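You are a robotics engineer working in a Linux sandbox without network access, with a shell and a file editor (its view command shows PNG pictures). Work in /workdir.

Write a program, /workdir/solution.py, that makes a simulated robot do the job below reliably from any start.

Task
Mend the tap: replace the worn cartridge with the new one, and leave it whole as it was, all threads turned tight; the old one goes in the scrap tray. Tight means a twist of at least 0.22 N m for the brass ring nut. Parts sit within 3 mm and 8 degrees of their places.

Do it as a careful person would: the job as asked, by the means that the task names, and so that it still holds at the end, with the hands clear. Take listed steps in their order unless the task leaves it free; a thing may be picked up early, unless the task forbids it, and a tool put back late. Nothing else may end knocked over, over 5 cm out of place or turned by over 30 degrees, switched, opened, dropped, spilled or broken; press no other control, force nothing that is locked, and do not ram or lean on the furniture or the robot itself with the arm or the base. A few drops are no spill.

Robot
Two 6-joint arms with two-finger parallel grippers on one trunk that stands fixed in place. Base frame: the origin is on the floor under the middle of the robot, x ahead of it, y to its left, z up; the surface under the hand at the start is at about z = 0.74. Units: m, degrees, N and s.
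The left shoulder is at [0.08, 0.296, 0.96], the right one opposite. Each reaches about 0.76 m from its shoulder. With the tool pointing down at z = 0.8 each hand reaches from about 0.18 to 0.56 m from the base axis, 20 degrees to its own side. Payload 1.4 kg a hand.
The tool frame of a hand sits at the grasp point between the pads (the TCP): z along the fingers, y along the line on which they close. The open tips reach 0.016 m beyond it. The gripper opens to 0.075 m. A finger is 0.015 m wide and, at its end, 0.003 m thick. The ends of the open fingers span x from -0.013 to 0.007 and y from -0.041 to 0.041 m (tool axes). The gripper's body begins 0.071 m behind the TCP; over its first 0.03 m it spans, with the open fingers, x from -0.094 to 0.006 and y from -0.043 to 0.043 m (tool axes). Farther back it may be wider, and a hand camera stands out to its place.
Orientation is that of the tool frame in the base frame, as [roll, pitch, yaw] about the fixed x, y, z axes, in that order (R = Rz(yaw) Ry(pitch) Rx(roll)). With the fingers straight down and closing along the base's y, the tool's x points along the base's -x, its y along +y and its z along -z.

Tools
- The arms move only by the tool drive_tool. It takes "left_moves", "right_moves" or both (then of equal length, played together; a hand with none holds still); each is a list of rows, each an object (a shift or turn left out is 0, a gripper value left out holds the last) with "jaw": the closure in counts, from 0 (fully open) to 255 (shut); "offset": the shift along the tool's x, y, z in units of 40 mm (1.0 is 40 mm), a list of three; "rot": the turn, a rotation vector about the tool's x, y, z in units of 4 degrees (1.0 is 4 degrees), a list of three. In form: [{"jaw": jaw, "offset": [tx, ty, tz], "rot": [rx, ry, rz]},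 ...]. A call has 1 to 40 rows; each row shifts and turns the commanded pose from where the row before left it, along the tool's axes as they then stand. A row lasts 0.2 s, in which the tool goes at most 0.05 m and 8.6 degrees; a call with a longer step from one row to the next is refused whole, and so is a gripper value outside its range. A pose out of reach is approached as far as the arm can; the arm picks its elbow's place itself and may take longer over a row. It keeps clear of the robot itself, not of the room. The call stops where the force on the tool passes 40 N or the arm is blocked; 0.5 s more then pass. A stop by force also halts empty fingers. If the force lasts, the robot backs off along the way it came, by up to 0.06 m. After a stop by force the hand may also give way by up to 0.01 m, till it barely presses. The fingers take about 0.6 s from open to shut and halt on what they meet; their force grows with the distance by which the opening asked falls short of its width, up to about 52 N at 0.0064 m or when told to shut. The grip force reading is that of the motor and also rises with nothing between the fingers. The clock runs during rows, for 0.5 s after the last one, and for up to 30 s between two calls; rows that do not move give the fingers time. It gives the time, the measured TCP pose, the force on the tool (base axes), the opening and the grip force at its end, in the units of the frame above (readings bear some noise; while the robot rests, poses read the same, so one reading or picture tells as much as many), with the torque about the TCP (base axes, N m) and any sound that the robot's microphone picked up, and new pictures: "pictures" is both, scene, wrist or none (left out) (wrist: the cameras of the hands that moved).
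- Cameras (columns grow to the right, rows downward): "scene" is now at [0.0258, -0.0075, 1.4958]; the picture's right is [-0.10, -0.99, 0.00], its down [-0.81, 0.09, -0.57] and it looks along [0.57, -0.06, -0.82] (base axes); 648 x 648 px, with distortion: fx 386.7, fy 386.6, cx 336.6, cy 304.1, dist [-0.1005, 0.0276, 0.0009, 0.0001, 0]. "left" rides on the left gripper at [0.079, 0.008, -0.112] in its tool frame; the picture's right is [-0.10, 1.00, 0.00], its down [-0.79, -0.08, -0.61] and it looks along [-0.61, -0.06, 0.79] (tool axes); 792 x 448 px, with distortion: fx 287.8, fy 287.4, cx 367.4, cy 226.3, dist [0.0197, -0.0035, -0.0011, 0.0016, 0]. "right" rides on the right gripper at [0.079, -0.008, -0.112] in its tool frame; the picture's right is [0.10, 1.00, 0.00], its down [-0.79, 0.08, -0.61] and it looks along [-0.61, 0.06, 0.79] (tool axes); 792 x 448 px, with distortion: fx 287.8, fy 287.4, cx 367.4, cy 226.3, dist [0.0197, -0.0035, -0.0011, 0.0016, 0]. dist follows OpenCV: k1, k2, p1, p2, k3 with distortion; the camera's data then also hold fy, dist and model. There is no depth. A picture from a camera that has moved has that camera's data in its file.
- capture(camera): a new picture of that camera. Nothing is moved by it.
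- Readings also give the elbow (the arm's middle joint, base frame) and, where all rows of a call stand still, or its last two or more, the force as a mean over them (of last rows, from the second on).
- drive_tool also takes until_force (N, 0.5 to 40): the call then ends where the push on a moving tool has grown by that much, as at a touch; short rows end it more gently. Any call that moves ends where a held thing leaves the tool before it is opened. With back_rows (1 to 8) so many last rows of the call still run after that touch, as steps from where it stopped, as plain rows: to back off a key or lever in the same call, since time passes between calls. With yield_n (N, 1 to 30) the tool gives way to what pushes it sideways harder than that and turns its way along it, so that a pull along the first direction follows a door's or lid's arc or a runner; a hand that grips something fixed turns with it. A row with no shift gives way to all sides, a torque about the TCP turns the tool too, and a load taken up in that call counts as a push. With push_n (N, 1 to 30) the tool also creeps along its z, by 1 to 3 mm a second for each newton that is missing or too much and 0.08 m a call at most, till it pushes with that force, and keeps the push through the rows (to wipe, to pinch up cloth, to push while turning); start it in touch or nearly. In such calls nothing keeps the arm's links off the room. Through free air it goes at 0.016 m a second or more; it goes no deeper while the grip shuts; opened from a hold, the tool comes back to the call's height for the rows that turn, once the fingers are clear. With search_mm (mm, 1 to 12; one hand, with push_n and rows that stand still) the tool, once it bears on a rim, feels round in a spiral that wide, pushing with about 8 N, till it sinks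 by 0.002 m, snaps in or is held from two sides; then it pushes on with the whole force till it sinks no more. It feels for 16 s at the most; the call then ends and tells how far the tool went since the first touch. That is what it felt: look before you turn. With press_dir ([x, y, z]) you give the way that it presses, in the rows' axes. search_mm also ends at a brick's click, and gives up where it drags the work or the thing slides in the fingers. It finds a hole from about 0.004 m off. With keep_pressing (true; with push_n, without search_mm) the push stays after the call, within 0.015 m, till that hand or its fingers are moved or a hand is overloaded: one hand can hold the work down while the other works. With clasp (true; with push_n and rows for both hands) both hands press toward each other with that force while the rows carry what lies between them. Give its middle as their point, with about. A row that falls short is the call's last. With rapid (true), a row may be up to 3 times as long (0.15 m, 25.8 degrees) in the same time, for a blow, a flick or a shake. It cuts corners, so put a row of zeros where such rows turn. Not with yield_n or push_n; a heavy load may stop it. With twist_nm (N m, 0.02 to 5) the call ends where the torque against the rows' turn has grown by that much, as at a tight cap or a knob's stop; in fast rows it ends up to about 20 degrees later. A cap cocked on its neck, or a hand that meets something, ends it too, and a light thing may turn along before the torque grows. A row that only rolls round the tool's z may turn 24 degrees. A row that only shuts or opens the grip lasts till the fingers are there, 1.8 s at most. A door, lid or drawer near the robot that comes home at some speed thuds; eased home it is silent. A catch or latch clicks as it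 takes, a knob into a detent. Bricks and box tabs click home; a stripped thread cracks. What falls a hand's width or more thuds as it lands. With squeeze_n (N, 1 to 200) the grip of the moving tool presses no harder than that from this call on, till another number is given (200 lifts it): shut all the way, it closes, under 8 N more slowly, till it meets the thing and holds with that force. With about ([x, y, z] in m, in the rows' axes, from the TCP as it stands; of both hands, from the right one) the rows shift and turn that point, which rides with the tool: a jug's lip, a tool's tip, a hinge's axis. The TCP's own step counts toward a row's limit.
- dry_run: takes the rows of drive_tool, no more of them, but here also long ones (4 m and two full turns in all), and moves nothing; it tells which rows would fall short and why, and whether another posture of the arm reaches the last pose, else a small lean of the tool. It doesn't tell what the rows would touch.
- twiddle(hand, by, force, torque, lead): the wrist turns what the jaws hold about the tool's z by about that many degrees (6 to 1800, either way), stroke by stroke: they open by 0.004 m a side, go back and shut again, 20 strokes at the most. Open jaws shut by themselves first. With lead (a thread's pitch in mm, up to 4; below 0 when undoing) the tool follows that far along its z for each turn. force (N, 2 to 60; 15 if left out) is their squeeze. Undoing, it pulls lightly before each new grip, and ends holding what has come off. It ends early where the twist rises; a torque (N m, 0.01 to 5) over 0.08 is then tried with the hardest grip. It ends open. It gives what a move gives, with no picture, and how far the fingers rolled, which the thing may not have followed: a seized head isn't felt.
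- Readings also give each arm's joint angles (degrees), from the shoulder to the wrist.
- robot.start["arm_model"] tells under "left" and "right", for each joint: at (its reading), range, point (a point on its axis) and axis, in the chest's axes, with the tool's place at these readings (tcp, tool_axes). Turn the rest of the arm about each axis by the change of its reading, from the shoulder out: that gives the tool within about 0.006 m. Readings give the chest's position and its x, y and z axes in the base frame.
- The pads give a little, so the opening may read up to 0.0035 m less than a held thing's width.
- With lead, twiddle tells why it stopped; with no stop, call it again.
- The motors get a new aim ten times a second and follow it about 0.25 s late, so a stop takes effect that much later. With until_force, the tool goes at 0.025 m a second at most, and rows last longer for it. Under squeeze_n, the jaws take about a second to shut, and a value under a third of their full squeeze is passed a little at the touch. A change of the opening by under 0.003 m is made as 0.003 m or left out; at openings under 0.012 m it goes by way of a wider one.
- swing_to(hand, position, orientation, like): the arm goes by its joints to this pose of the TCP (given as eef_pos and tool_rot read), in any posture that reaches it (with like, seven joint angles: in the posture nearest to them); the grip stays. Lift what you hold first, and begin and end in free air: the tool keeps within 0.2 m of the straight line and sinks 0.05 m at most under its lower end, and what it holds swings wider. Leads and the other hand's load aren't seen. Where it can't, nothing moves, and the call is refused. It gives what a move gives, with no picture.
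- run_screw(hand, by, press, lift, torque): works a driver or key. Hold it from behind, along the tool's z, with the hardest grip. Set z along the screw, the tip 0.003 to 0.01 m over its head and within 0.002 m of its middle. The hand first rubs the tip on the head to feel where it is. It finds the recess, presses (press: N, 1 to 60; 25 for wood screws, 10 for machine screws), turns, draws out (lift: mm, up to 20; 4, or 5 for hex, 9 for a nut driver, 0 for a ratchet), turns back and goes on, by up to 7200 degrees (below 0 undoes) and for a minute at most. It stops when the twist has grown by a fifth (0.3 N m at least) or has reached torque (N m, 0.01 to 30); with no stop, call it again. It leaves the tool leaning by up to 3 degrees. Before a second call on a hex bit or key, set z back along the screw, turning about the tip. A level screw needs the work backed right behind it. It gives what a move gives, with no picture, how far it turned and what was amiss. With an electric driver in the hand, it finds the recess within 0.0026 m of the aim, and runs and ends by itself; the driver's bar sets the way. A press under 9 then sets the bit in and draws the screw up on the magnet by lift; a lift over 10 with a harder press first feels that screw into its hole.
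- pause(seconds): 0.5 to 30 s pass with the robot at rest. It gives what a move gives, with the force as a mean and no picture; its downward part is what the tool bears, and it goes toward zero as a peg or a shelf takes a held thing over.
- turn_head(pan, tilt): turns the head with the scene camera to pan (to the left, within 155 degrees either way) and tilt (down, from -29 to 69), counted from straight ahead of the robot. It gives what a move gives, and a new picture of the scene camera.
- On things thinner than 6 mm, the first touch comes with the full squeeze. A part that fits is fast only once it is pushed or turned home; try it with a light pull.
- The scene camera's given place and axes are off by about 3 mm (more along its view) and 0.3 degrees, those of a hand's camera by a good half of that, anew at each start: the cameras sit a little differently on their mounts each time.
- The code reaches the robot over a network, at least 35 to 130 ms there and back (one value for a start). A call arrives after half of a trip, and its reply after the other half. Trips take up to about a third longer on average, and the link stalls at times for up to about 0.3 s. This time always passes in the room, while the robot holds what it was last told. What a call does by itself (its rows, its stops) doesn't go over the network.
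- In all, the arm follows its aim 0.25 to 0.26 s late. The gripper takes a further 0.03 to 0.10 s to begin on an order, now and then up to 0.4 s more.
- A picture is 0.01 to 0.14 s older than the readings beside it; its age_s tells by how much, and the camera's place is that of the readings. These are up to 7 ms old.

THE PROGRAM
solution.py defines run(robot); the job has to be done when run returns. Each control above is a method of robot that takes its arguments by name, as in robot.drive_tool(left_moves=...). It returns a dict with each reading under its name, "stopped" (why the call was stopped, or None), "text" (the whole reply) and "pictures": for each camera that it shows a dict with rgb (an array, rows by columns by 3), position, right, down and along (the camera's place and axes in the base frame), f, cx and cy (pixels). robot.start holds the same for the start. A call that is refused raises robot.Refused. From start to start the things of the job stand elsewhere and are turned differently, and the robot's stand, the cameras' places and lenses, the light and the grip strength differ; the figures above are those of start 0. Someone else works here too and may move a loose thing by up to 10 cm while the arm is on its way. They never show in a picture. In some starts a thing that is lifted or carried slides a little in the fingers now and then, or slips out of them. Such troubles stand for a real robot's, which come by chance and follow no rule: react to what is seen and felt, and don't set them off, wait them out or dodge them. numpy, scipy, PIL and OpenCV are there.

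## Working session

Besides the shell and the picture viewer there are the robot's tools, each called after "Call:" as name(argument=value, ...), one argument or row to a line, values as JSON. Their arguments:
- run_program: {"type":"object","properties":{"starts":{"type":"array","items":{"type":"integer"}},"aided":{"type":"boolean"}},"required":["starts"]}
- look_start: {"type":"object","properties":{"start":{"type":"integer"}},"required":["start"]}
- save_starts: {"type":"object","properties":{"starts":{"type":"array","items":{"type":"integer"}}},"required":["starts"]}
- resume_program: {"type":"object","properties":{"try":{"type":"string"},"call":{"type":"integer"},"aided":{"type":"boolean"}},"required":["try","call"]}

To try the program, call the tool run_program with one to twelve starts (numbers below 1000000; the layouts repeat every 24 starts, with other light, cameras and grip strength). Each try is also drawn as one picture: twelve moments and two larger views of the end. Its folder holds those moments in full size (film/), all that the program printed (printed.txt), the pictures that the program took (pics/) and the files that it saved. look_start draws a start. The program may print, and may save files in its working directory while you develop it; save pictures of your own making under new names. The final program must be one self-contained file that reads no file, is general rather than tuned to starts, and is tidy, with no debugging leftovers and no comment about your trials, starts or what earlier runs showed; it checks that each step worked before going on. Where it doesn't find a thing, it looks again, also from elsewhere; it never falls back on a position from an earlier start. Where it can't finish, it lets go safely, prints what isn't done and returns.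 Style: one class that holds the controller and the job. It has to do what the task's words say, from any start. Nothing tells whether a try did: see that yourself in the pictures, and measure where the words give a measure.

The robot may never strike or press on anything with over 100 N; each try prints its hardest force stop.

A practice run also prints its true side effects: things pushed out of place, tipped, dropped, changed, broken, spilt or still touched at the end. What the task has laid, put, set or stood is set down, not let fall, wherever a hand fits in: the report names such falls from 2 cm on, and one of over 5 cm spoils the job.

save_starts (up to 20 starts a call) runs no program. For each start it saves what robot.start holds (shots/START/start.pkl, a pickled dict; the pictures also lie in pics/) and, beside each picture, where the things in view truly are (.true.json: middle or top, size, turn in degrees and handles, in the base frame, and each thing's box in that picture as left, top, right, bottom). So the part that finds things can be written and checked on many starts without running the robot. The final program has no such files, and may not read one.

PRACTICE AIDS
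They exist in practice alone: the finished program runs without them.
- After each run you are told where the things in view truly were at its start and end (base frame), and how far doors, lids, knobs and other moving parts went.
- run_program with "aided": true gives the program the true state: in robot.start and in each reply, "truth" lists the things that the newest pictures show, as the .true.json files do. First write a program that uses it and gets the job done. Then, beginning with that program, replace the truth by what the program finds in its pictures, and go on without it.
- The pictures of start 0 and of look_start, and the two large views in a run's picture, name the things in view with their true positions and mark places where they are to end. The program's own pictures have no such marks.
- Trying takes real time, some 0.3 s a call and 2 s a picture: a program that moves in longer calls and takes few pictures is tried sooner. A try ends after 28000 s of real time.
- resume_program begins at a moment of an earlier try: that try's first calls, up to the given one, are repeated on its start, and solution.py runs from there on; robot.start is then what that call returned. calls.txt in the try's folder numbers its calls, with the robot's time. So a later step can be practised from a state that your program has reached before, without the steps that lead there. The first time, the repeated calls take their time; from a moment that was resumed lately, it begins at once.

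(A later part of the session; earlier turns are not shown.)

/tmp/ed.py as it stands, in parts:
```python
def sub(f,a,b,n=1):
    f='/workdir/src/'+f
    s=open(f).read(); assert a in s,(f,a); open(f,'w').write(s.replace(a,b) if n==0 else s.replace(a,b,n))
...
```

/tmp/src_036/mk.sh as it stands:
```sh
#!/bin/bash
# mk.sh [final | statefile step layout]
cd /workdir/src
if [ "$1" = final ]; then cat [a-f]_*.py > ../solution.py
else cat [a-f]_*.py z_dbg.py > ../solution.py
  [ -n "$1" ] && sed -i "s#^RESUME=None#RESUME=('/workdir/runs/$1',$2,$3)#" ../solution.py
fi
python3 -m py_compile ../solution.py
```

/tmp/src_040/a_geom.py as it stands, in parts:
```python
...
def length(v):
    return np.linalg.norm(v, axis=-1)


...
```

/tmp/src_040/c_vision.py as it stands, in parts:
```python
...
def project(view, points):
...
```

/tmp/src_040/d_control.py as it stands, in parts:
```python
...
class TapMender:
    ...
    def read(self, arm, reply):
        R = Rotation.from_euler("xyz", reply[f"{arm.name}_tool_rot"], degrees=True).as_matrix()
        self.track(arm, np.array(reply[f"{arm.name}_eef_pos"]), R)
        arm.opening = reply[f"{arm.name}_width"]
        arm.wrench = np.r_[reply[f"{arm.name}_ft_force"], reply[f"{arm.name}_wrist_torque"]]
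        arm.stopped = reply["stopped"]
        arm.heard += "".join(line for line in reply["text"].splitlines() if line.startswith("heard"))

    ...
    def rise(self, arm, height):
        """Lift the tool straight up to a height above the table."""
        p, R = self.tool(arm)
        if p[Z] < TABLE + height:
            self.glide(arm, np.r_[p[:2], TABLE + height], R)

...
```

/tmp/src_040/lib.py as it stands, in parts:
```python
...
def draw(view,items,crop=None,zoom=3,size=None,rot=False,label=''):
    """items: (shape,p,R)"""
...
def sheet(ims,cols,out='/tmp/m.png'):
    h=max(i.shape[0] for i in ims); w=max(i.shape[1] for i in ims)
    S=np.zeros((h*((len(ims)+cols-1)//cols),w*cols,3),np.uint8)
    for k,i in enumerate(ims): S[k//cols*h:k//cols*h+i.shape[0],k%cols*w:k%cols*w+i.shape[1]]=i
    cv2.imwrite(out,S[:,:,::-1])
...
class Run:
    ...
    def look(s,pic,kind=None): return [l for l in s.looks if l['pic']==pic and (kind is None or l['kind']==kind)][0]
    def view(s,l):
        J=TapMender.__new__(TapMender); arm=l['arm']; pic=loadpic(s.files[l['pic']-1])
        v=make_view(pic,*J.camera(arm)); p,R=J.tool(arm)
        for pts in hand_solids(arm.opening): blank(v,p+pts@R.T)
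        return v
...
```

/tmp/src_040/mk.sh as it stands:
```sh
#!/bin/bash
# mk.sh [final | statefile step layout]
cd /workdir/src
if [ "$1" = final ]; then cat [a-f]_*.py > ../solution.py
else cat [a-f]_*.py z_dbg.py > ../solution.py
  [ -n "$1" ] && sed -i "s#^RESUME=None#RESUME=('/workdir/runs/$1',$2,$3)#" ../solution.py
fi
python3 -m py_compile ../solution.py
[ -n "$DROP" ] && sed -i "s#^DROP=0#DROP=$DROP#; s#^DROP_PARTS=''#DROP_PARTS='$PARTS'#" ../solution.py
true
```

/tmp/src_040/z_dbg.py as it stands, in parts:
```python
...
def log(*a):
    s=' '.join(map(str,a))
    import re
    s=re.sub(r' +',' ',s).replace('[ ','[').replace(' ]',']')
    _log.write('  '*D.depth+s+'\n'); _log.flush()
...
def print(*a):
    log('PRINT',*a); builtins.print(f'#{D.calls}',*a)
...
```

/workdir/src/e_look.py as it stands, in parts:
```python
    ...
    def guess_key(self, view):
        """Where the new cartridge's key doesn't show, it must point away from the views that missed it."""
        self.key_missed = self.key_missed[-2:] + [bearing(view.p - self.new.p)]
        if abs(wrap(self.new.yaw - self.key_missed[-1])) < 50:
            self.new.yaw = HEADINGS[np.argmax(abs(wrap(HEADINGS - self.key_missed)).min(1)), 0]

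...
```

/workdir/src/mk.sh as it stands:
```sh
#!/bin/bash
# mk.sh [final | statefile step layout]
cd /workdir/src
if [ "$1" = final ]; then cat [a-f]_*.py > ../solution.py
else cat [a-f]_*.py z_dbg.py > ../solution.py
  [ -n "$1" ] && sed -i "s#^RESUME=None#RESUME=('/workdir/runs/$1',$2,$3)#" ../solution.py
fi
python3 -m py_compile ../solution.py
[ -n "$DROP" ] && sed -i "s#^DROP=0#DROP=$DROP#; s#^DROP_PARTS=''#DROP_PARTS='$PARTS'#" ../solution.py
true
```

```bash
cd /workdir/runs; for d in 038* 039*; do [ -f $d/log.txt ] || continue; python3 - $d <<'EOF'
import sys,re
d=sys.argv[1]; L=open(d+'/log.txt').read().split('\n')
for i,l in enumerate(L):
    if 'INJECT' in l:
        out=[d,l.strip()[:70]]
        for c in L[i:i+8]:
            if 'rise(' in c and ('w5' in c or 'w6' in c): out.append(re.search(r'p\[.*?\]',c).group(0)); break
        for c in L[i:i+60]:
            if 'sight_thing' in c and 'True' in c: out.append(re.sub(r'.*\)\]','',c.strip())[:100]); break
            if 'height_over' in c and 'inf' not in c: out.append(c.strip()[:40]); break
        print(*out)
EOF
done
```

```text
038_start58 INJECT worn cartridge 7 26 p[-472.6 324.3 262.5]  [469.6 -240.6 0.] -97 LYING ERR [493.5 -25.2 9.] yaw -124.1 tilt 0.0/90
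038_start59 INJECT ring nut 2 16 p[1.8 4.9 179.5]  [-160.8 288.2 0.] -0 ERR [1.2 1.2 0.] yaw 0.0 tilt 0.0/0
038_start59 INJECT lever 2 24 p[0. -1.6 177.2] height_over_seat(lever) 5.5 [(103, 0.8),
038_start60 INJECT lever 15 25 p[-105.8 161.4 170.]  [38.1 -150.7 0.] 97 ERR [3.1 -381.2 13.] yaw 6.9 tilt 0.0/90
038_start60 INJECT worn cartridge 3 12 p[-467.2 272.5 264.4]  [51.1 -455.8 4.] -85 LYING ERR [2.9 16.2 6.] yaw 171.5 tilt 0.0/72
038_start60 INJECT ring nut 23 28 p[-0.4 1.2 174.5]  [82.3 38. 0.] -0 ERR [82.3 47. -86.] yaw 0.0 tilt 0.0/39
038_start62 INJECT lever 4 23 p[-76.6 175.2 169.9]  [-152.4 99.9 0.] -98 ERR [0.1 0.7 0.] yaw 0.2 tilt 0.0/0
038_start62 INJECT dome 11 19 p[-95.7 219.4 168.]  [120. 252.7 0.] -0 ERR [-1. 12.7 5.] yaw 0.0 tilt 0.0/90
038_start62 INJECT ring nut 6 17 p[-92.5 220.9 169.8]
038_start63 INJECT dome 14 19 p[2.2 -0.1 167.2]  [240.4 9.1 0.] -0
039_start64 INJECT ring nut 1 8 [-0. 2.5 85.7] p[-2.4 5.8 173.3] height_over_seat(ring nut,0.4) 3.0 [(108
039_start64 INJECT worn cartridge 1 8 [-213.2 -262.2 71.9] p[-212.1 -254.4 162.9]  [-207.5 -264. 0.] 1 ERR [-2.1 -1.2 0.] yaw 0.0 tilt 0.0/0
039_start65 INJECT ring nut 1 8 [-1.5 2.6 89.9] p[-2.8 2.7 173.4] height_over_seat(ring nut,0.4) 7.2 [(102
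039_start66 INJECT dome 3 8 [2.7 -1.5 105.2] p[1.8 0.7 168.8] height_over_seat(dome,0.4) -0.6 [(99, 0.
039_start66 INJECT ring nut 0 5 [-215.6 234.3 2.8]  [-117.5 -443.9 0.] 88 ERR [-5.5 -2.9 0.] yaw 180.0 tilt 0.0/0
039_start66 INJECT new cartridge 18 25 [46.9 -315.6 74.2] p[12.4 -56.1 231.4]  [151.6 -35.2 0.] -15 ERR [-12.4 -2.2 9.] yaw -15.2 tilt 0.0/90
039_start68 INJECT dome 7 14 [-1.5 0.2 144.3] p[-48.6 212.7 317.]  [-18.1 -10.3 18.] -0 ERR [-384.1 -190.3 18.] yaw 0.0 tilt 0.0/180
039_start69 INJECT new cartridge 3 9 [2.6 -235. 0.] p[4.9 -234.1 182.1]  [-0.6 -228.6 0.] 174 ERR [4.5 -3.5 0.] yaw 0.9 tilt 0.0/0
039_start69 INJECT ring nut 0 5 [0.7 0.2 152.] p[2.4 2.2 168.3] height_over_seat(ring nut,0.4) 5.0 [(105
```

```bash
cd /workdir; python3 - <<'EOF'
exec(open('/tmp/ed.py').read())
sub('e_look.py','self.key_missed[-1])) < 50:','self.key_missed[-1])) < 60:')
EOF
src/mk.sh
```

```text
(no output)
```

Call:
run_program(
  starts=[84,85,86,87,88,89,90,91,92,93,94,99],
  aided=true,
)

```text
start 84: the program ran to its end; ended at 2365 s after 1824 calls; force stops 0; side effects: none; picture: runs/042_start84/film.png
truly, at the start (base frame, m): new cartridge middle [0.488, 0.003, 0.773], turned -64.0 degrees; chrome dome middle [0.49, 0.3, 0.832], turned -90.0 degrees; tap lever middle [0.49, 0.268, 0.871], turned -90.0 degrees; scrap tray top [0.534, -0.126, 0.744], turned 87.0 degrees; 60 mm tile wedge middle [0.305, -0.31, 0.746], turned -99.0 degrees; scrap tray middle [0.534, -0.126, 0.755], turned 87.0 degrees
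truly, at the end (base frame, m): new cartridge middle [0.489, 0.3, 0.838], turned -90.0 degrees; chrome dome middle [0.49, 0.3, 0.832], turned -122.0 degrees; tap lever middle [0.405, 0.475, 0.752], turned 30.0 degrees; worn cartridge middle [0.546, -0.12, 0.777], turned -111.0 degrees; scrap tray top [0.534, -0.126, 0.744], turned 87.0 degrees; 60 mm tile wedge middle [0.305, -0.31, 0.746], turned -99.0 degrees
#24 Setback while taking the lever off: the lever slipped out of the fingers
#249 Setback while fitting the ring nut: the ring nut slipped out of the fingers
#440 Setback while fitting the lever: no grip suits the lever
#726 Setback while fitting the lever: the lever doesn't go on
#997 Setback while fitting the lever: the lever doesn't go on
#1268 Setback while fitting the lever: the lever doesn't go on
#1527 Setback while fitting the lever: the lever doesn't go on
#1808 Setback while fitting the lever: the lever doesn't go on
#1824 Not done: fitting the lever

start 85: the program ran to its end; ended at 607 s after 417 calls; force stops 0; side effects: none; picture: runs/042_start85/film.png
truly, at the start (base frame, m): new cartridge middle [0.477, 0.08, 0.773], turned 104.0 degrees; chrome dome middle [0.49, 0.35, 0.832], turned -90.0 degrees; tap lever middle [0.49, 0.318, 0.871], turned -90.0 degrees; scrap tray top [0.583, -0.059, 0.744], turned -81.0 degrees; 60 mm tile wedge middle [0.305, -0.26, 0.746], turned -99.0 degrees; scrap tray middle [0.583, -0.059, 0.755], turned -81.0 degrees
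truly, at the end (base frame, m): new cartridge middle [0.488, 0.35, 0.838], turned -90.0 degrees; chrome dome middle [0.49, 0.35, 0.832], turned -114.0 degrees; tap lever middle [0.49, 0.318, 0.871], turned -90.0 degrees; worn cartridge middle [0.587, -0.057, 0.777], turned 149.0 degrees; scrap tray top [0.583, -0.059, 0.744], turned -81.0 degrees
#417 The tap is mended.

start 86: the program ran to its end; ended at 689 s after 455 calls; force stops 0; side effects: none; picture: runs/042_start86/film.png
truly, at the start (base frame, m): new cartridge middle [0.542, -0.054, 0.773], turned 64.0 degrees; chrome dome middle [0.49, 0.2, 0.832], turned -90.0 degrees; tap lever middle [0.49, 0.167, 0.871], turned -90.0 degrees; scrap tray top [0.603, -0.209, 0.744], turned -4.0 degrees; 60 mm tile wedge middle [0.305, -0.41, 0.746], turned -99.0 degrees
truly, at the end (base frame, m): new cartridge middle [0.488, 0.2, 0.838], turned -90.0 degrees; brass ring nut middle [0.49, 0.2, 0.83], turned 66.0 degrees; chrome dome middle [0.49, 0.2, 0.832], turned -79.0 degrees; tap lever middle [0.49, 0.426, 0.756], turned 20.0 degrees; worn cartridge middle [0.58, -0.208, 0.777], turned 170.0 degrees; scrap tray top [0.603, -0.209, 0.744], turned -4.0 degrees; 60 mm tile wedge middle [0.305, -0.41, 0.746], turned -99.0 degrees
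#22 Setback while taking the lever off: the lever slipped out of the fingers
#213 Setback while fitting the new cartridge: the new cartridge slipped out of the fingers
#266 Setback while fitting the ring nut: the ring nut slipped out of the fingers
#440 Setback while fitting the lever: no grip suits the lever
#443 Setback while fitting the lever: no grip suits the lever
#446 Setback while fitting the lever: no grip suits the lever
#448 Setback while fitting the lever: no grip suits the lever
#450 Setback while fitting the lever: no grip suits the lever
#452 Setback while fitting the lever: no grip suits the lever
#455 Not done: fitting the lever

start 87: the program ran to its end; ended at 594 s after 443 calls; force stops 0; side effects: none; picture: runs/042_start87/film.png
truly, at the start (base frame, m): new cartridge middle [0.386, 0.489, 0.773], turned 79.0 degrees; chrome dome middle [0.276, 0.559, 0.832], turned -45.0 degrees; tap lever middle [0.299, 0.536, 0.871], turned -45.0 degrees; scrap tray top [0.58, 0.129, 0.744], turned -53.0 degrees; 60 mm tile wedge middle [0.576, -0.004, 0.746], turned -54.0 degrees
truly, at the end (base frame, m): new cartridge middle [0.275, 0.557, 0.838], turned -46.0 degrees; brass ring nut middle [0.276, 0.559, 0.83], turned 8.0 degrees; chrome dome middle [0.276, 0.559, 0.832], turned -72.0 degrees; tap lever middle [0.299, 0.536, 0.871], turned -45.0 degrees; worn cartridge middle [0.57, 0.145, 0.777], turned -116.0 degrees; scrap tray top [0.58, 0.129, 0.744], turned -53.0 degrees
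#443 The tap is mended.

start 88: the program ran to its end; ended at 633 s after 473 calls; force stops 0; side effects: none; picture: runs/042_start88/film.png
truly, at the start (base frame, m): new cartridge middle [0.475, -0.171, 0.773], turned -64.0 degrees; chrome dome middle [0.49, 0.25, 0.832], turned -90.0 degrees; tap lever middle [0.49, 0.218, 0.871], turned -90.0 degrees; scrap tray top [0.442, -0.299, 0.744], turned -80.0 degrees; scrap tray middle [0.442, -0.299, 0.755], turned -80.0 degrees; 60 mm tile wedge middle [0.305, -0.36, 0.746], turned -99.0 degrees
truly, at the end (base frame, m): new cartridge middle [0.489, 0.25, 0.838], turned -90.0 degrees; brass ring nut middle [0.49, 0.25, 0.83], turned -12.0 degrees; chrome dome middle [0.49, 0.25, 0.832], turned -68.0 degrees; tap lever middle [0.49, 0.218, 0.871], turned -91.0 degrees; worn cartridge middle [0.442, -0.295, 0.777], turned 159.0 degrees; scrap tray top [0.442, -0.299, 0.744], turned -80.0 degrees; 60 mm tile wedge middle [0.305, -0.36, 0.746], turned -99.0 degrees
#283 Setback while fitting the ring nut: the ring nut slipped out of the fingers
#473 The tap is mended.

start 89: the program ran to its end; ended at 1736 s after 1402 calls; force stops 0; side effects: none; picture: runs/042_start89/film.png
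truly, at the start (base frame, m): new cartridge middle [0.459, 0.117, 0.773], turned 130.0 degrees; chrome dome middle [0.49, 0.25, 0.832], turned -90.0 degrees; tap lever middle [0.49, 0.218, 0.871], turned -90.0 degrees; scrap tray top [0.577, -0.311, 0.744], turned -61.0 degrees; 60 mm tile wedge middle [0.305, -0.36, 0.746], turned -99.0 degrees; scrap tray middle [0.577, -0.311, 0.755], turned -61.0 degrees
truly, at the end (base frame, m): new cartridge middle [0.489, 0.249, 0.838], turned -90.0 degrees; chrome dome middle [0.49, 0.25, 0.832], turned -109.0 degrees; tap lever middle [0.393, 0.487, 0.752], turned 40.0 degrees; worn cartridge middle [0.575, -0.309, 0.777], turned -141.0 degrees; scrap tray top [0.577, -0.311, 0.744], turned -61.0 degrees; 60 mm tile wedge middle [0.305, -0.36, 0.746], turned -99.0 degrees
#38 Setback while taking the lever off: the lever slipped out of the fingers
#290 Setback while fitting the new cartridge: no grip suits the new cartridge
#649 Setback while fitting the lever: this grip doesn't bring the lever over the tap
#919 Setback while fitting the lever: the lever doesn't go on
#939 Setback while fitting the lever: the lever is no longer where it was
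#953 Setback while fitting the lever: the lever slipped out of the fingers
#1171 Setback while fitting the lever: the lever doesn't go on
#1386 Setback while fitting the lever: the lever can't be seen in the fingers
#1402 Not done: fitting the lever

start 90: the program ran to its end; ended at 639 s after 442 calls; force stops 0; side effects: none; picture: runs/042_start90/film.png
truly, at the start (base frame, m): new cartridge middle [0.539, 0.038, 0.773], turned 75.0 degrees; chrome dome middle [0.49, 0.35, 0.832], turned -90.0 degrees; tap lever middle [0.49, 0.318, 0.871], turned -90.0 degrees; scrap tray top [0.378, -0.091, 0.744], turned -92.0 degrees; 60 mm tile wedge middle [0.305, -0.26, 0.746], turned -99.0 degrees; scrap tray middle [0.378, -0.091, 0.755], turned -92.0 degrees
truly, at the end (base frame, m): new cartridge middle [0.488, 0.35, 0.838], turned -90.0 degrees; brass ring nut middle [0.49, 0.35, 0.83], turned -7.0 degrees; chrome dome middle [0.49, 0.35, 0.832], turned -111.0 degrees; tap lever middle [0.49, 0.318, 0.871], turned -90.0 degrees; worn cartridge middle [0.377, -0.089, 0.777], turned -70.0 degrees; scrap tray top [0.378, -0.09, 0.744], turned -92.0 degrees
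#250 Setback while fitting the ring nut: the ring nut is no longer where it was
#442 The tap is mended.

start 91: the program ran to its end; ended at 653 s after 478 calls; force stops 0; side effects: none; picture: runs/042_start91/film.png
truly, at the start (base frame, m): new cartridge middle [0.542, 0.05, 0.773], turned 124.0 degrees; chrome dome middle [0.49, 0.25, 0.832], turned -90.0 degrees; tap lever middle [0.49, 0.218, 0.871], turned -90.0 degrees; scrap tray top [0.609, -0.251, 0.744], turned -106.0 degrees; 60 mm tile wedge middle [0.305, -0.36, 0.746], turned -99.0 degrees; scrap tray middle [0.609, -0.251, 0.755], turned -106.0 degrees
truly, at the end (base frame, m): new cartridge middle [0.488, 0.249, 0.838], turned -90.0 degrees; brass ring nut middle [0.49, 0.25, 0.83], turned -29.0 degrees; chrome dome middle [0.49, 0.25, 0.832], turned -69.0 degrees; tap lever middle [0.49, 0.218, 0.871], turned -89.0 degrees; worn cartridge middle [0.61, -0.251, 0.777], turned 159.0 degrees; scrap tray top [0.609, -0.251, 0.744], turned -106.0 degrees; 60 mm tile wedge middle [0.305, -0.36, 0.746], turned -99.0 degrees
#478 The tap is mended.

start 92: the program ran to its end; ended at 608 s after 425 calls; force stops 0; side effects: none; picture: runs/042_start92/film.png
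truly, at the start (base frame, m): new cartridge middle [0.545, -0.018, 0.773], turned 57.0 degrees; chrome dome middle [0.49, 0.2, 0.832], turned -90.0 degrees; tap lever middle [0.49, 0.168, 0.871], turned -90.0 degrees; scrap tray top [0.301, 0.016, 0.744], turned -97.0 degrees; 60 mm tile wedge middle [0.305, -0.41, 0.746], turned -99.0 degrees; scrap tray middle [0.301, 0.016, 0.755], turned -97.0 degrees
truly, at the end (base frame, m): new cartridge middle [0.488, 0.2, 0.838], turned -89.0 degrees; brass ring nut middle [0.49, 0.2, 0.83], turned -50.0 degrees; chrome dome middle [0.49, 0.2, 0.832], turned -71.0 degrees; tap lever middle [0.49, 0.168, 0.871], turned -90.0 degrees; worn cartridge middle [0.299, 0.019, 0.777], turned -130.0 degrees; scrap tray top [0.301, 0.016, 0.744], turned -97.0 degrees; 60 mm tile wedge middle [0.305, -0.41, 0.746], turned -99.0 degrees
#425 The tap is mended.

start 93: the program ran to its end; ended at 145 s after 122 calls; force stops 0; side effects: none; picture: runs/042_start93/film.png
truly, at the start (base frame, m): new cartridge middle [0.487, 0.017, 0.773], turned -98.0 degrees; chrome dome middle [0.49, 0.25, 0.832], turned -90.0 degrees; tap lever middle [0.49, 0.218, 0.871], turned -90.0 degrees; scrap tray top [0.396, -0.169, 0.744], turned -13.0 degrees; 60 mm tile wedge middle [0.305, -0.36, 0.746], turned -99.0 degrees; scrap tray middle [0.396, -0.169, 0.755], turned -13.0 degrees
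truly, at the end (base frame, m): new cartridge middle [0.487, 0.017, 0.773], turned -98.0 degrees; brass ring nut middle [0.49, 0.25, 0.83], turned -90.0 degrees; chrome dome middle [0.49, 0.25, 0.832], turned -90.0 degrees; tap lever middle [0.679, 0.027, 0.752], turned -99.0 degrees; worn cartridge middle [0.489, 0.25, 0.838], turned -90.0 degrees; scrap tray top [0.396, -0.169, 0.744], turned -13.0 degrees; 60 mm tile wedge middle [0.305, -0.36, 0.746], turned -99.0 degrees
#26 Setback while taking the lever off: the lever slipped out of the fingers
#41 Setback while taking the lever off: the fingers missed the lever
#62 Setback while taking the lever off: the fingers missed the lever
#79 Setback while taking the lever off: the fingers missed the lever
#95 Setback while taking the lever off: the fingers missed the lever
#118 Setback while taking the lever off: the fingers missed the lever
#122 Not done: taking the lever off; taking the dome off; taking the ring nut off; taking the worn cartridge off; scrapping the worn cartridge; fitting the new cartridge; fitting the ring nut; fitting the dome; fitting the lever

start 94: the program ran to its end; ended at 694 s after 527 calls; force stops 0; side effects: none; picture: runs/042_start94/film.png
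truly, at the start (base frame, m): new cartridge middle [0.492, 0.086, 0.773], turned 7.0 degrees; chrome dome middle [0.54, 0.25, 0.832], turned -90.0 degrees; tap lever middle [0.54, 0.218, 0.871], turned -90.0 degrees; scrap tray top [0.436, -0.231, 0.744], turned -83.0 degrees; scrap tray middle [0.436, -0.231, 0.755], turned -83.0 degrees; 60 mm tile wedge middle [0.355, -0.36, 0.746], turned -99.0 degrees
truly, at the end (base frame, m): new cartridge middle [0.538, 0.25, 0.838], turned -90.0 degrees; brass ring nut middle [0.54, 0.25, 0.83], turned -16.0 degrees; chrome dome middle [0.54, 0.25, 0.832], turned 38.0 degrees; tap lever middle [0.54, 0.218, 0.871], turned -90.0 degrees; worn cartridge middle [0.439, -0.23, 0.777], turned -170.0 degrees; scrap tray top [0.436, -0.231, 0.744], turned -83.0 degrees; 60 mm tile wedge middle [0.355, -0.36, 0.746], turned -99.0 degrees
#143 Setback while taking the ring nut off: the ring nut slipped out of the fingers
#527 The tap is mended.

start 99: the program ran to its end; ended at 723 s after 509 calls; force stops 0; side effects: none; picture: runs/042_start99/film.png
truly, at the start (base frame, m): new cartridge middle [0.574, -0.128, 0.773], turned 159.0 degrees; chrome dome middle [0.49, 0.25, 0.832], turned -90.0 degrees; tap lever middle [0.49, 0.218, 0.871], turned -90.0 degrees; scrap tray top [0.412, -0.284, 0.744], turned -91.0 degrees; scrap tray middle [0.412, -0.284, 0.755], turned -91.0 degrees; 60 mm tile wedge middle [0.305, -0.36, 0.746], turned -99.0 degrees; leaflet middle [0.752, -0.056, 0.873], turned -100.0 degrees
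truly, at the end (base frame, m): new cartridge middle [0.489, 0.25, 0.838], turned -90.0 degrees; chrome dome middle [0.49, 0.25, 0.832], turned -70.0 degrees; tap lever middle [0.49, 0.218, 0.871], turned -90.0 degrees; worn cartridge middle [0.415, -0.286, 0.777], turned 159.0 degrees; scrap tray top [0.412, -0.284, 0.744], turned -91.0 degrees; 60 mm tile wedge middle [0.305, -0.36, 0.746], turned -99.0 degrees
#509 The tap is mended.
```

```bash
cd /workdir; for r in 042_start84 042_start86 042_start89 042_start93; do echo == $r; n=$(grep -n "slipped" runs/$r/log.txt | head -1 | cut -d: -f1); sed -n "$((n-10)),$((n+14))p" runs/$r/log.txt | grep -Ev 'sight_tap|rise\(right|held at|>' | sed 's/ lead\[.*//; s/ off \[.*//' | cut -c1-190; echo; done
```

```text
== 042_start84
  push(left,-8) #19 t35.3 l p[-0.4 -0.7 134.7] h-90 tl4.9,0.1 w40.9 F[-0.2 0.1 -6.4] Tz0.07
  !! 20 ['heard: pop']
  push(left,-12) #20 t36.5 l p[-1.5 -0.4 156.8] h-90 tl4.9,1.3 w40.9 F[-0.8 -0.1 -3.6] Tz0.02
  sight_held(left) pic 8 True [(42, 0.66), (43, 0.67)] hold [4.7 0.7 22.6] x [0.7 1.5 -2.9 0. 0. 0.3] ERR [0.2 1.6 -2.7] yaw 0.6 tilt 0.7/1
    !! 24 ['stopped in row 23 (left hand): the held thing left the tool; the commanded pose is now the measured one']
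    SLIP 24 [[0.3862, 0.4577, 0.8417], [0.0341, -0.5677, 1.0026]]
PRINT Setback while taking the lever off: the lever slipped out of the fingers
  rise(left,0.168) #26 t47.0 l p[-105.5 161.2 167.] h30 tl5.1,0.1 w58.3 F[-0.6 -1. -1.9] Tz0.02
      sight_thing(lever,0.13,left) pic 9 True [(6, 0.1), (25, 0.93), (11, 0.2)] [-148. 124.3 0.] 180 ERR [0.1 3.6 10.] yaw -23.2 tilt 0.0/174
  travel(left,0.075) #29 t51.7 l p[0.1 -0.4 168.8] h30 tl4.8,0.3 w75.0 F[-3.9 0.4 0.3] Tz-0.02
  settle(left,0.001) False #35 t56.9 l p[1.7 -0.7 93.9] h30 tl5.0,0.1 w75.0 F[-4.1 0.1 0.2] Tz0.01
  settle(left,0.001) True #39 t59.7 l p[0.4 0.7 95.1] h30 tl5.0,0.0 w75.0 F[0.3 0.5 0.2] Tz-0.03

== 042_start86
  push(left,-8) #16 t34.2 l p[0.1 -2.4 136.] h-91 tl4.8,0.1 w41.0 F[4.4 -0.2 -6.5] Tz0.00
  push(left,-12) #17 t35.5 l p[-0.1 -2.1 137.1] h-91 tl4.7,0.1 w41.0 F[4.8 1.4 -10.7] Tz-0.11
  !! 18 ['heard: pop']
  push(left,-15) #18 t36.8 l p[-3.1 -2. 174.5] h-90 tl5.0,2.3 w41.0 F[-5. 2.4 -2.2] Tz0.02
  sight_held(left) pic 8 True [(44, 0.69), (44, 0.69)] hold [5.4 0.5 22.1] x [0.5 1.3 -2.2 -0.2 0.1 0.2] ERR [0. 1.2 -0.7] yaw -0.3 tilt 1.4/1
    !! 22 ['heard: thud', 'stopped in row 21 (left hand): the held thing left the tool; the commanded pose is now the measured one']
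    SLIP 22 [[0.4102, 0.3757, 0.8409], [0.0353, -0.5682, 1.0043]]
PRINT Setback while taking the lever off: the lever slipped out of the fingers
  rise(left,0.168) #24 t46.3 l p[-77.2 174.6 167.] h10 tl5.1,0.1 w58.0 F[-1.1 -0.2 -1.5] Tz0.02
      sight_thing(lever,0.13,left) pic 9 False [(10, 0.16), (8, 0.19), (5, 0.09), (12, 0.41)]
      travel(left) #27 t48.7 l p[-92. 164.5 172.6] h10 tl0.3,-0.1 w58.0 F[-3. -0.1 -0.9] Tz-0.06
      sight_thing(lever,0.22,left) pic 10 False [(6, 0.12), (9, 0.32), (10, 0.25), (12, 0.2), (6, 0.12)]
      travel(left) #29 t52.0 l p[-72.3 155.9 173.4] h70 tl0.2,-0.6 w58.0 F[1.7 0. 0.2] Tz-0.04
      sight_thing(lever,0.22,left) pic 11 False [(7, 0.13), (12, 0.43), (9, 0.27), (5, 0.1), (4, 0.27)]
      travel(left) #31 t57.1 l p[-93. 183.4 171.6] h-50 tl-0.2,0.1 w58.0 F[0.2 1. 0.2] Tz0.05
      sight_thing(lever,0.22,left) pic 12 False [(9, 0.16), (16, 0.29), (5, 0.25), (12, 0.25)]
      travel(left) #33 t63.8 l p[-58.9 163.8 172.3] h120 tl-0.2,-0.3 w58.0 F[0.9 0.6 -0.5] Tz0.00
      sight_thing(lever,0.22,left) pic 13 False [(9, 0.17), (20, 0.37), (9, 0.29), (9, 0.32), (12, 0.21)]

== 042_start89
  push(left,-15) #32 t44.7 l p[-1.3 -3.6 136.3] h-90 tl4.9,-0.2 w41.0 F[-0.2 2.5 -15.3] Tz0.01
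  push(left,-18) #33 t45.9 l p[-1.2 -3.6 136.6] h-90 tl4.9,-0.2 w41.0 F[-2. 2.7 -19.1] Tz0.04
  !! 34 ['heard: pop']
  push(left,-21) #34 t47.2 l p[-3.6 -3.9 191.7] h-90 tl4.7,3.2 w41.0 F[6.7 0.3 -0.1] Tz0.00
  sight_held(left) pic 10 True [(43, 0.61), (42, 0.6)] hold [7.8 0.2 22.9] x [0.1 2. -2.4 0.1 0.1 -0.] ERR [0.7 1. -2.6] yaw -0.4 tilt 1.5/1
    !! 38 ['heard: thud', 'stopped in row 18 (left hand): the held thing left the tool; the commanded pose is now the measured one']
    SLIP 38 [[0.4267, 0.4171, 0.952], [0.0342, -0.5685, 1.0031]]
PRINT Setback while taking the lever off: the lever slipped out of the fingers
  rise(left,0.168) #39 t54.8 l p[-63.8 169.5 209.7] h11 tl21.0,1.9 w58.3 F[1. -0.7 -0.5] Tz-0.01
      sight_thing(lever,0.13,left) pic 11 True [(0, 0.0), (26, 0.7), (11, 0.17), (11, 0.18), (4, 0.17)] [44.9 172.3 0.] 21 ERR [-7. 0.8 10.] yaw 3.6 tilt 0.0/174
  travel(left,0.075) #42 t59.8 l p[-1.9 -3.1 167.7] h-30 tl4.6,-0.5 w74.9 F[-4.6 1.3 -0.7] Tz0.02
  settle(left,0.001) True #47 t64.0 l p[0.3 -0.4 94.9] h-30 tl4.9,0.1 w74.9 F[1.3 0. -1.2] Tz0.08
  grasp(left,dome) #49 t65.4 l p[1.1 0.1 94.8] h-31 tl5.1,0.0 w52.2 F[-0.8 -0.8 0.1] Tz0.02
  sight_held(left) pic 14 True [(47, 0.64), (46, 0.61)] hold [2.8 -0. 20.7] x [-0.2 0. -0.9 -0.5 -0.6 1.] ERR [0.5 0.6 -1.1] yaw 0.0 tilt 0.9/0

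== 042_start93
  push(left,-12) #20 t34.8 l p[-1.5 -0. 134.2] h-90 tl4.9,-0.5 w41.0 F[3.2 1.5 -9.6] Tz0.03
  push(left,-15) #21 t36.0 l p[-1.5 -0. 134.4] h-90 tl4.9,-0.5 w41.0 F[5.8 0.6 -10.7] Tz0.06
  !! 22 ['heard: pop']
  push(left,-18) #22 t37.2 l p[-4.4 0.6 176.8] h-90 tl4.9,2.3 w41.0 F[-0.6 0.7 -1.8] Tz-0.02
  sight_held(left) pic 8 True [(40, 0.68), (40, 0.68)] hold [3.5 -0.4 21.5] x [-0.4 0.7 -2.5 0.1 -0. -0.1] ERR [-0.8 1.1 -2.6] yaw 0.2 tilt 0.7/0
    !! 26 ['stopped in row 5 (left hand): the held thing left the tool; the commanded pose is now the measured one']
    SLIP 26 [[0.4869, 0.275, 1.0229], [0.0367, -0.5658, 1.0027]]
PRINT Setback while taking the lever off: the lever slipped out of the fingers
  rise(left,0.168) #27 t42.0 l p[-5.5 24.6 285.3] h-79 tl9.7,16.6 w57.7 F[0.5 0. -0.1] Tz0.03
    travel(left,0.075) #29 t45.9 l p[-0.7 -4.1 170.3] h-90 tl5.2,-0.3 w74.9 F[1.4 1.2 1.2] Tz0.01
    height_over_seat(lever,0.4) -23.4 [(92, 0.76), (31, 0.44), (26, 0.36), (21, 0.28), (21, 0.28)] #31 t45.9 l p[0. -3.7 170.] h-90 tl5.1,-0.3 w74.9 F[1.4 1.2 1.2] Tz0.01
    travel(left,0.065) #32 t50.3 l p[-5.6 0.6 169.5] h-90 tl5.2,0.3 w64.7 F[0.5 -0.2 2.4] Tz0.00
    settle(left,0.001) True #37 t54.2 l p[-0.6 -1.2 111.8] h-90 tl5.1,-0.1 w64.7 F[-8.4 1.3 -0.7] Tz0.01
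    height_over_seat(lever,0.4) inf [(77, 0.69), (9, 0.15), (8, 0.14), (8, 0.14), (4, 0.09)] #41 t56.5 l p[1.2 -1.1 111.3] h-90 tl4.9,-0.2 w65.1 F[-1.2 0. -0.1] Tz0.02
```

```bash
cd /workdir; grep -n "sight_thing(lever" runs/042_start84/log.txt | head -8 | cut -c1-200; grep -n "sight_thing(lever" runs/042_start86/log.txt | cut -c1-200 | tail -8;  grep -n "sight_thing(lever" runs/042_start89/log.txt | head -8 | cut -c1-200; cat /tmp/t9.py
```

```text
37:      sight_thing(lever,0.13,left) pic 9 True [(6, 0.1), (25, 0.93), (11, 0.2)] [-148. 124.3 0.] 180 ERR [0.1 3.6 10.] yaw -23.2 tilt 0.0/174
355:      sight_thing(lever,0.13,left) pic 72 True [(33, 0.82), (32, 0.78)] [-150. 123.2 0.] -154 ERR [-2. 2.5 10.] yaw 2.8 tilt 0.0/174
360:      sight_thing(lever,0.13,left) pic 73 True [(43, 0.58), (44, 0.59), (12, 0.19), (4, 0.17)] [-148.1 118.5 0.] -168 ERR [-0. -2.2 10.] yaw -10.9 tilt 0.0/174
364:      sight_thing(lever,0.13,left) pic 74 True [(47, 0.68), (47, 0.68), (11, 0.2)] [-150. 122. 0.] -149 ERR [-1.9 1.3 10.] yaw 8.0 tilt 0.0/174
368:      sight_thing(lever,0.13,left) pic 75 True [(34, 0.69), (34, 0.69), (5, 0.24)] [-148. 119.5 0.] -158 ERR [0.1 -1.2 10.] yaw -1.4 tilt 0.0/174
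372:      sight_thing(lever,0.13,left) pic 76 True [(33, 0.7), (34, 0.72)] [-150.8 121. 0.] -154 ERR [-2.8 0.3 10.] yaw 3.1 tilt 0.0/174
376:      sight_thing(lever,0.13,left) pic 77 True [(41, 0.55), (39, 0.53), (12, 0.19), (4, 0.17)] [-147.7 118.4 0.] -168 ERR [0.4 -2.3 10.] yaw -11.4 tilt 0.0/174
380:      sight_thing(lever,0.13,left) pic 78 True [(48, 0.68), (47, 0.66), (17, 0.28)] [-150.1 120.9 0.] -149 ERR [-2. 0.2 10.] yaw 7.7 tilt 0.0/174
38:      sight_thing(lever,0.13,left) pic 9 False [(10, 0.16), (8, 0.19), (5, 0.09), (12, 0.41)]
40:      sight_thing(lever,0.22,left) pic 10 False [(6, 0.12), (9, 0.32), (10, 0.25), (12, 0.2), (6, 0.12)]
42:      sight_thing(lever,0.22,left) pic 11 False [(7, 0.13), (12, 0.43), (9, 0.27), (5, 0.1), (4, 0.27)]
44:      sight_thing(lever,0.22,left) pic 12 False [(9, 0.16), (16, 0.29), (5, 0.25), (12, 0.25)]
46:      sight_thing(lever,0.22,left) pic 13 False [(9, 0.17), (20, 0.37), (9, 0.29), (9, 0.32), (12, 0.21)]
48:      sight_thing(lever,0.22,left) pic 14 False [(8, 0.12), (19, 0.27), (4, 0.36), (16, 0.23)]
50:      sight_thing(lever,0.3) pic 15 True [(5, 0.26), (4, 0.21), (13, 0.68), (9, 0.39), (10, 0.53)] [22.5 -56.3 18.] -89 ERR [53.1 -271.1 31.] yaw -109.0 tilt 0.0/90
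44:      sight_thing(lever,0.13,left) pic 11 True [(0, 0.0), (26, 0.7), (11, 0.17), (11, 0.18), (4, 0.17)] [44.9 172.3 0.] 21 ERR [-7. 0.8 10.] yaw 3.6 tilt 0.0/174
545:      sight_thing(lever,0.13,left) pic 115 False [(29, 0.45), (30, 0.46), (11, 0.19), (5, 0.08)]
547:      sight_thing(lever,0.22,left) pic 116 False [(25, 0.54), (25, 0.54), (8, 0.21), (10, 0.25), (14, 0.3)]
550:      sight_thing(lever,0.22,left) pic 117 True [(30, 0.64), (30, 0.64), (13, 0.5), (12, 0.29), (3, 0.14)] [52.2 171.7 0.] 3 ERR [0.3 0.2 10.] yaw -14.4 tilt 0.0/174
553:    sight_thing(lever,0,left) pic 118 True [(27, 0.36)] [49.3 173.1 0.] 7 ERR [-2.7 1.6 10.] yaw -10.5 tilt 0.0/174
555:    sight_thing(lever,0,left) pic 119 True [(33, 0.45)] [46.5 172.5 0.] 5 ERR [-5.5 1. 10.] yaw -12.1 tilt 0.0/174
644:      sight_thing(lever,0.13,left) pic 135 True [(40, 0.62), (42, 0.65), (10, 0.17)] [-118.4 222.6 0.] 44 ERR [-1.2 4.3 10.] yaw 1.9 tilt 0.0/174
646:    sight_thing(lever,0,left) pic 136 True [(28, 0.38)] [-119.1 221.6 0.] 44 ERR [-2. 3.4 10.] yaw 1.9 tilt 0.0/174
exec(open('/workdir/src/lib.py').read())
import sys
ims=[]; M=models(); J=TapMender.__new__(TapMender)
for spec in sys.argv[1:]:
    d,k=spec.split(':'); k=int(k); r=Run(d)
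    l=r.look(k); v=r.view(l); arm=l['arm']; it=M[(l['item'] or arm.part).name]
    if l['item']: p,R=l['item'].p,spin(Z,l['item'].yaw)
    else: p,R=J.held_pose(arm)
    res=fit(v,it.shape,p,R,np.diag([.003,.003,.003,.5,.5,3])**2,reaches=reaches_for(8)); p,R=nudged(p,R,res.x)
    off=0.025 if it.name=='lever' else 0
    c=project(v,p+it.waist*UP+off*R[:,0]); h=int(max(60,(3.4 if off else 1.6)*it.radius*v.focal[0]/length(p+it.waist*UP-v.p)))
    ims.append(draw(v,[(it.shape,p,R)],crop=(c,h),size=480,label=f'{spec} {res.hits} {res.share:.2f}'))
sheet(ims,3)
```

```bash
cd /workdir; cat src/lib.py; cat > /tmp/crop.py <<'EOF'
exec(open('/workdir/src/lib.py').read())
import sys
ims=[]
for spec in sys.argv[1:]:
    d,ks=spec.split(':'); r=Run(d)
    for k in map(int,ks.split(',')):
        l=r.look(k); v=r.view(l)
        t=[t for t in l['truth'] if t['name']=='tap lever' and 'centre' in t]
        if not t: print(spec,k,'no truth'); continue
        t=t[0]; print(k,{a:t[a] for a in t if a not in('name','box')})
        p=np.array(t['centre'])+l['off']
        c=project(v,p); h=int(max(30,0.07*v.focal[0]/length(p-v.p)))
        ims.append(draw(v,[],crop=(c,h),size=360,label=f'{d}:{k}'))
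sheet(ims,4)
EOF
python3 /tmp/crop.py 042_start84:9,72,73,74 042_start89:11,115,135,136 042_start86:9,10,11,13
```

```text
import pickle, json, glob, time, os
for f in ('a_geom','b_shapes','c_vision'): exec(open(f'/workdir/src/{f}.py').read())
np.set_printoptions(precision=2,suppress=True,linewidth=200)
def loadpic(f):
    d=json.load(open(f+'.json')); d['rgb']=cv2.imread(f+'.png')[:,:,::-1].copy(); return d
def draw(view,items,crop=None,zoom=3,size=None,rot=False,label=''):
    """items: (shape,p,R)"""
    im=view.rgb.astype(np.uint8).copy(); H,W=im.shape[:2]
    edge=cv2.morphologyEx(view.open,cv2.MORPH_GRADIENT,np.ones((2,2),np.uint8))>0
    im[edge]=(im[edge]*0.5+np.array([128,0,128])*0.9).astype(np.uint8)
    if crop is None: x0,y0,x1,y1=0,0,W,H
    else:
        c,h=crop; x0,y0=int(c[0]-h),int(c[1]-h); x1,y1=x0+2*int(h),y0+2*int(h)
    if size: zoom=size/(x1-x0)
    M=np.array([[zoom,0,-(x0-0.5)*zoom-0.5],[0,zoom,-(y0-0.5)*zoom-0.5]])
    im=cv2.warpAffine(im,M,(int(round((x1-x0)*zoom)),int(round((y1-y0)*zoom))),flags=cv2.INTER_CUBIC)
    f=lambda u: tuple(np.rint((M[:,:2]@u+M[:,2])*16).astype(int))
    for shape,p,R in items:
        for pc in outline(view,shape,p,R):
            off,ok=find_edges(view,pc,2)
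            for u,n,o,k in zip(pc.pixels,pc.normals,off,ok):
                cv2.circle(im,f(u),20,(0,255,255) if k and abs(o)<1.2 else (255,60,60),-1,cv2.LINE_AA,4)
    if rot: im=im[::-1,::-1].copy()
    if label: cv2.putText(im,label,(3,12),0,0.42,(255,255,0),1)
    return im
def sheet(ims,cols,out='/tmp/m.png'):
    h=max(i.shape[0] for i in ims); w=max(i.shape[1] for i in ims)
    S=np.zeros((h*((len(ims)+cols-1)//cols),w*cols,3),np.uint8)
    for k,i in enumerate(ims): S[k//cols*h:k//cols*h+i.shape[0],k%cols*w:k%cols*w+i.shape[1]]=i
    cv2.imwrite(out,S[:,:,::-1])
def tr(o,name):
    L=[t for t in o['truth'] if name in t['name'] and ('centre' in t or 'top' in t)]
    return (np.array(L[0].get('centre',L[0].get('top'))),L[0]['yaw']) if L else None
exec(''.join(open(f'/workdir/src/{f}.py').read() for f in ('d_control','e_look','f_job')))
TN={'lever':'tap lever','dome':'chrome dome','ring nut':'brass ring nut','worn cartridge':'worn cartridge','new cartridge':'new cartridge','scrap tray':'scrap tray','tap':'chrome dome'}
def truth_of(T,name):
    L=[t for t in T if t['name']==TN.get(name) and 'centre' in t]
    if not L: return None
    t=L[0]; p=np.array(t['centre']); yaw=t['yaw']; p[2]=t['foot_top_z'][0]
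    if name=='lever': p=p-spin(Z,yaw)@[0.0325,0,0]
    if 'cartridge' in name: yaw-=90; p=p-spin(Z,yaw)@[0.001,0,0]
    return p,yaw,t.get('tilt')
def models():
    J=TapMender.__new__(TapMender)
    return {m.name:m for m in (tap_model(),tray_model(),lever_model(),dome_model(),nut_model(),cartridge_model("worn cartridge", "brown", keyed=False),cartridge_model("new cartridge", "blue", keyed=True))}
class Run:
    def __init__(s,d):
        s.d=glob.glob('/workdir/runs/'+d)[0]; s.looks,s.moves=pickle.load(open(s.d+'/looks.pkl','rb'))
        s.files=sorted((f[:-4] for f in glob.glob(s.d+'/pics/*.png') if not os.path.basename(f).startswith('000')),key=lambda f:int(os.path.basename(f).split('_')[0]))
    def look(s,pic,kind=None): return [l for l in s.looks if l['pic']==pic and (kind is None or l['kind']==kind)][0]
    def view(s,l):
        J=TapMender.__new__(TapMender); arm=l['arm']; pic=loadpic(s.files[l['pic']-1])
        v=make_view(pic,*J.camera(arm)); p,R=J.tool(arm)
        for pts in hand_solids(arm.opening): blank(v,p+pts@R.T)
        return v
_models=models
def models(spout=True):
    M=_models()
    if spout: M['tap'].shape.append(solid(tubes(SPOUT, SPOUT_RADIUS + 2 * MM)[0] / MM, layer=2))
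    return M
9 {'centre': [0.312, 0.408, 0.752], 'size': [0.107, 0.042, 0.033], 'yaw': -157.0, 'tilt': 174, 'foot_top_z': [0.73, 0.773]}
72 {'centre': [0.312, 0.408, 0.752], 'size': [0.107, 0.042, 0.033], 'yaw': -157.0, 'tilt': 174, 'foot_top_z': [0.73, 0.773]}
73 {'centre': [0.312, 0.408, 0.752], 'size': [0.107, 0.042, 0.033], 'yaw': -157.0, 'tilt': 174, 'foot_top_z': [0.73, 0.773]}
74 {'centre': [0.312, 0.408, 0.752], 'size': [0.107, 0.042, 0.033], 'yaw': -157.0, 'tilt': 174, 'foot_top_z': [0.73, 0.773]}
11 {'centre': [0.573, 0.431, 0.752], 'size': [0.107, 0.042, 0.033], 'yaw': 17.0, 'tilt': 174, 'foot_top_z': [0.73, 0.773]}
115 {'centre': [0.573, 0.431, 0.752], 'size': [0.107, 0.042, 0.033], 'yaw': 17.0, 'tilt': 174, 'foot_top_z': [0.73, 0.773]}
135 {'centre': [0.397, 0.49, 0.752], 'size': [0.107, 0.042, 0.033], 'yaw': 42.0, 'tilt': 174, 'foot_top_z': [0.73, 0.773]}
136 {'centre': [0.397, 0.49, 0.752], 'size': [0.107, 0.042, 0.033], 'yaw': 42.0, 'tilt': 174, 'foot_top_z': [0.73, 0.773]}
9 {'centre': [0.49, 0.426, 0.756], 'size': [0.107, 0.042, 0.033], 'yaw': 20.0, 'tilt': 90, 'foot_top_z': [0.727, 0.785]}
10 {'centre': [0.49, 0.426, 0.756], 'size': [0.107, 0.042, 0.033], 'yaw': 20.0, 'tilt': 90, 'foot_top_z': [0.727, 0.785]}
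11 {'centre': [0.49, 0.426, 0.756], 'size': [0.107, 0.042, 0.033], 'yaw': 20.0, 'tilt': 90, 'foot_top_z': [0.727, 0.785]}
13 {'centre': [0.49, 0.426, 0.756], 'size': [0.107, 0.042, 0.033], 'yaw': 20.0, 'tilt': 90, 'foot_top_z': [0.727, 0.785]}
```

View /tmp/m.png

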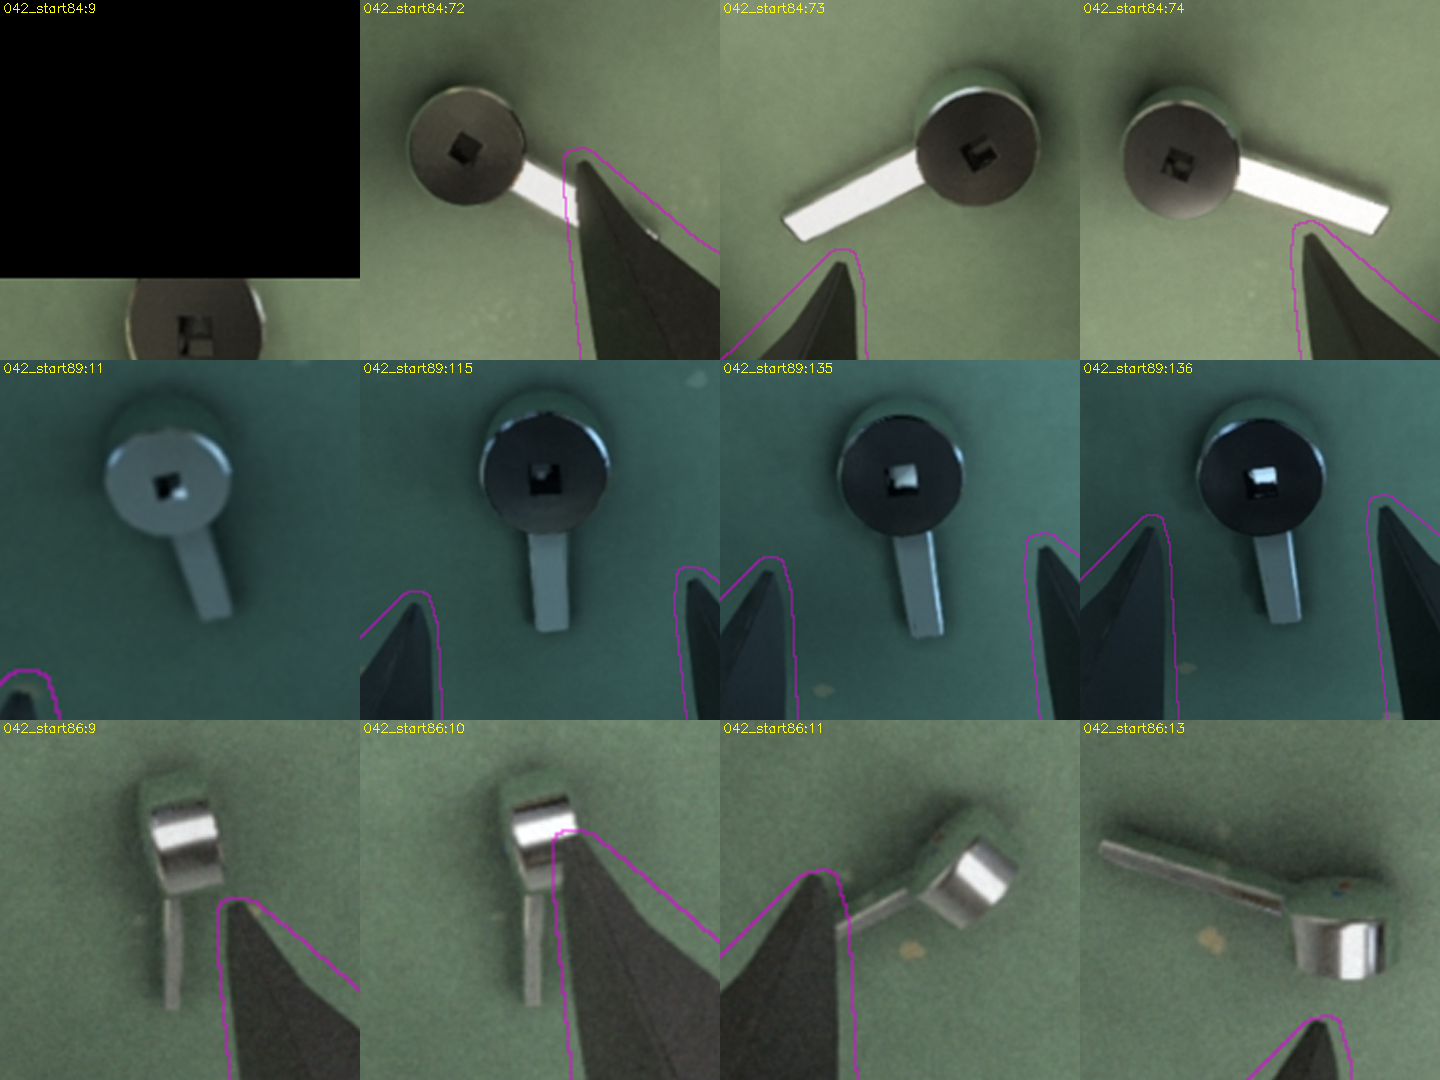

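```bash
cd /workdir; for r in 041_start71 041_start73 041_start77 041_start80 042_start85 042_start88 042_start91 042_start92; do echo -n "$r:$(grep 'sight_thing(lever,0.13' runs/$r/log.txt | head -1 | sed 's/.*pic \([0-9]*\).*/\1/') "; done > /tmp/specs; python3 /tmp/crop.py $(cat /tmp/specs) >/dev/null
```

```text
(no output)
```

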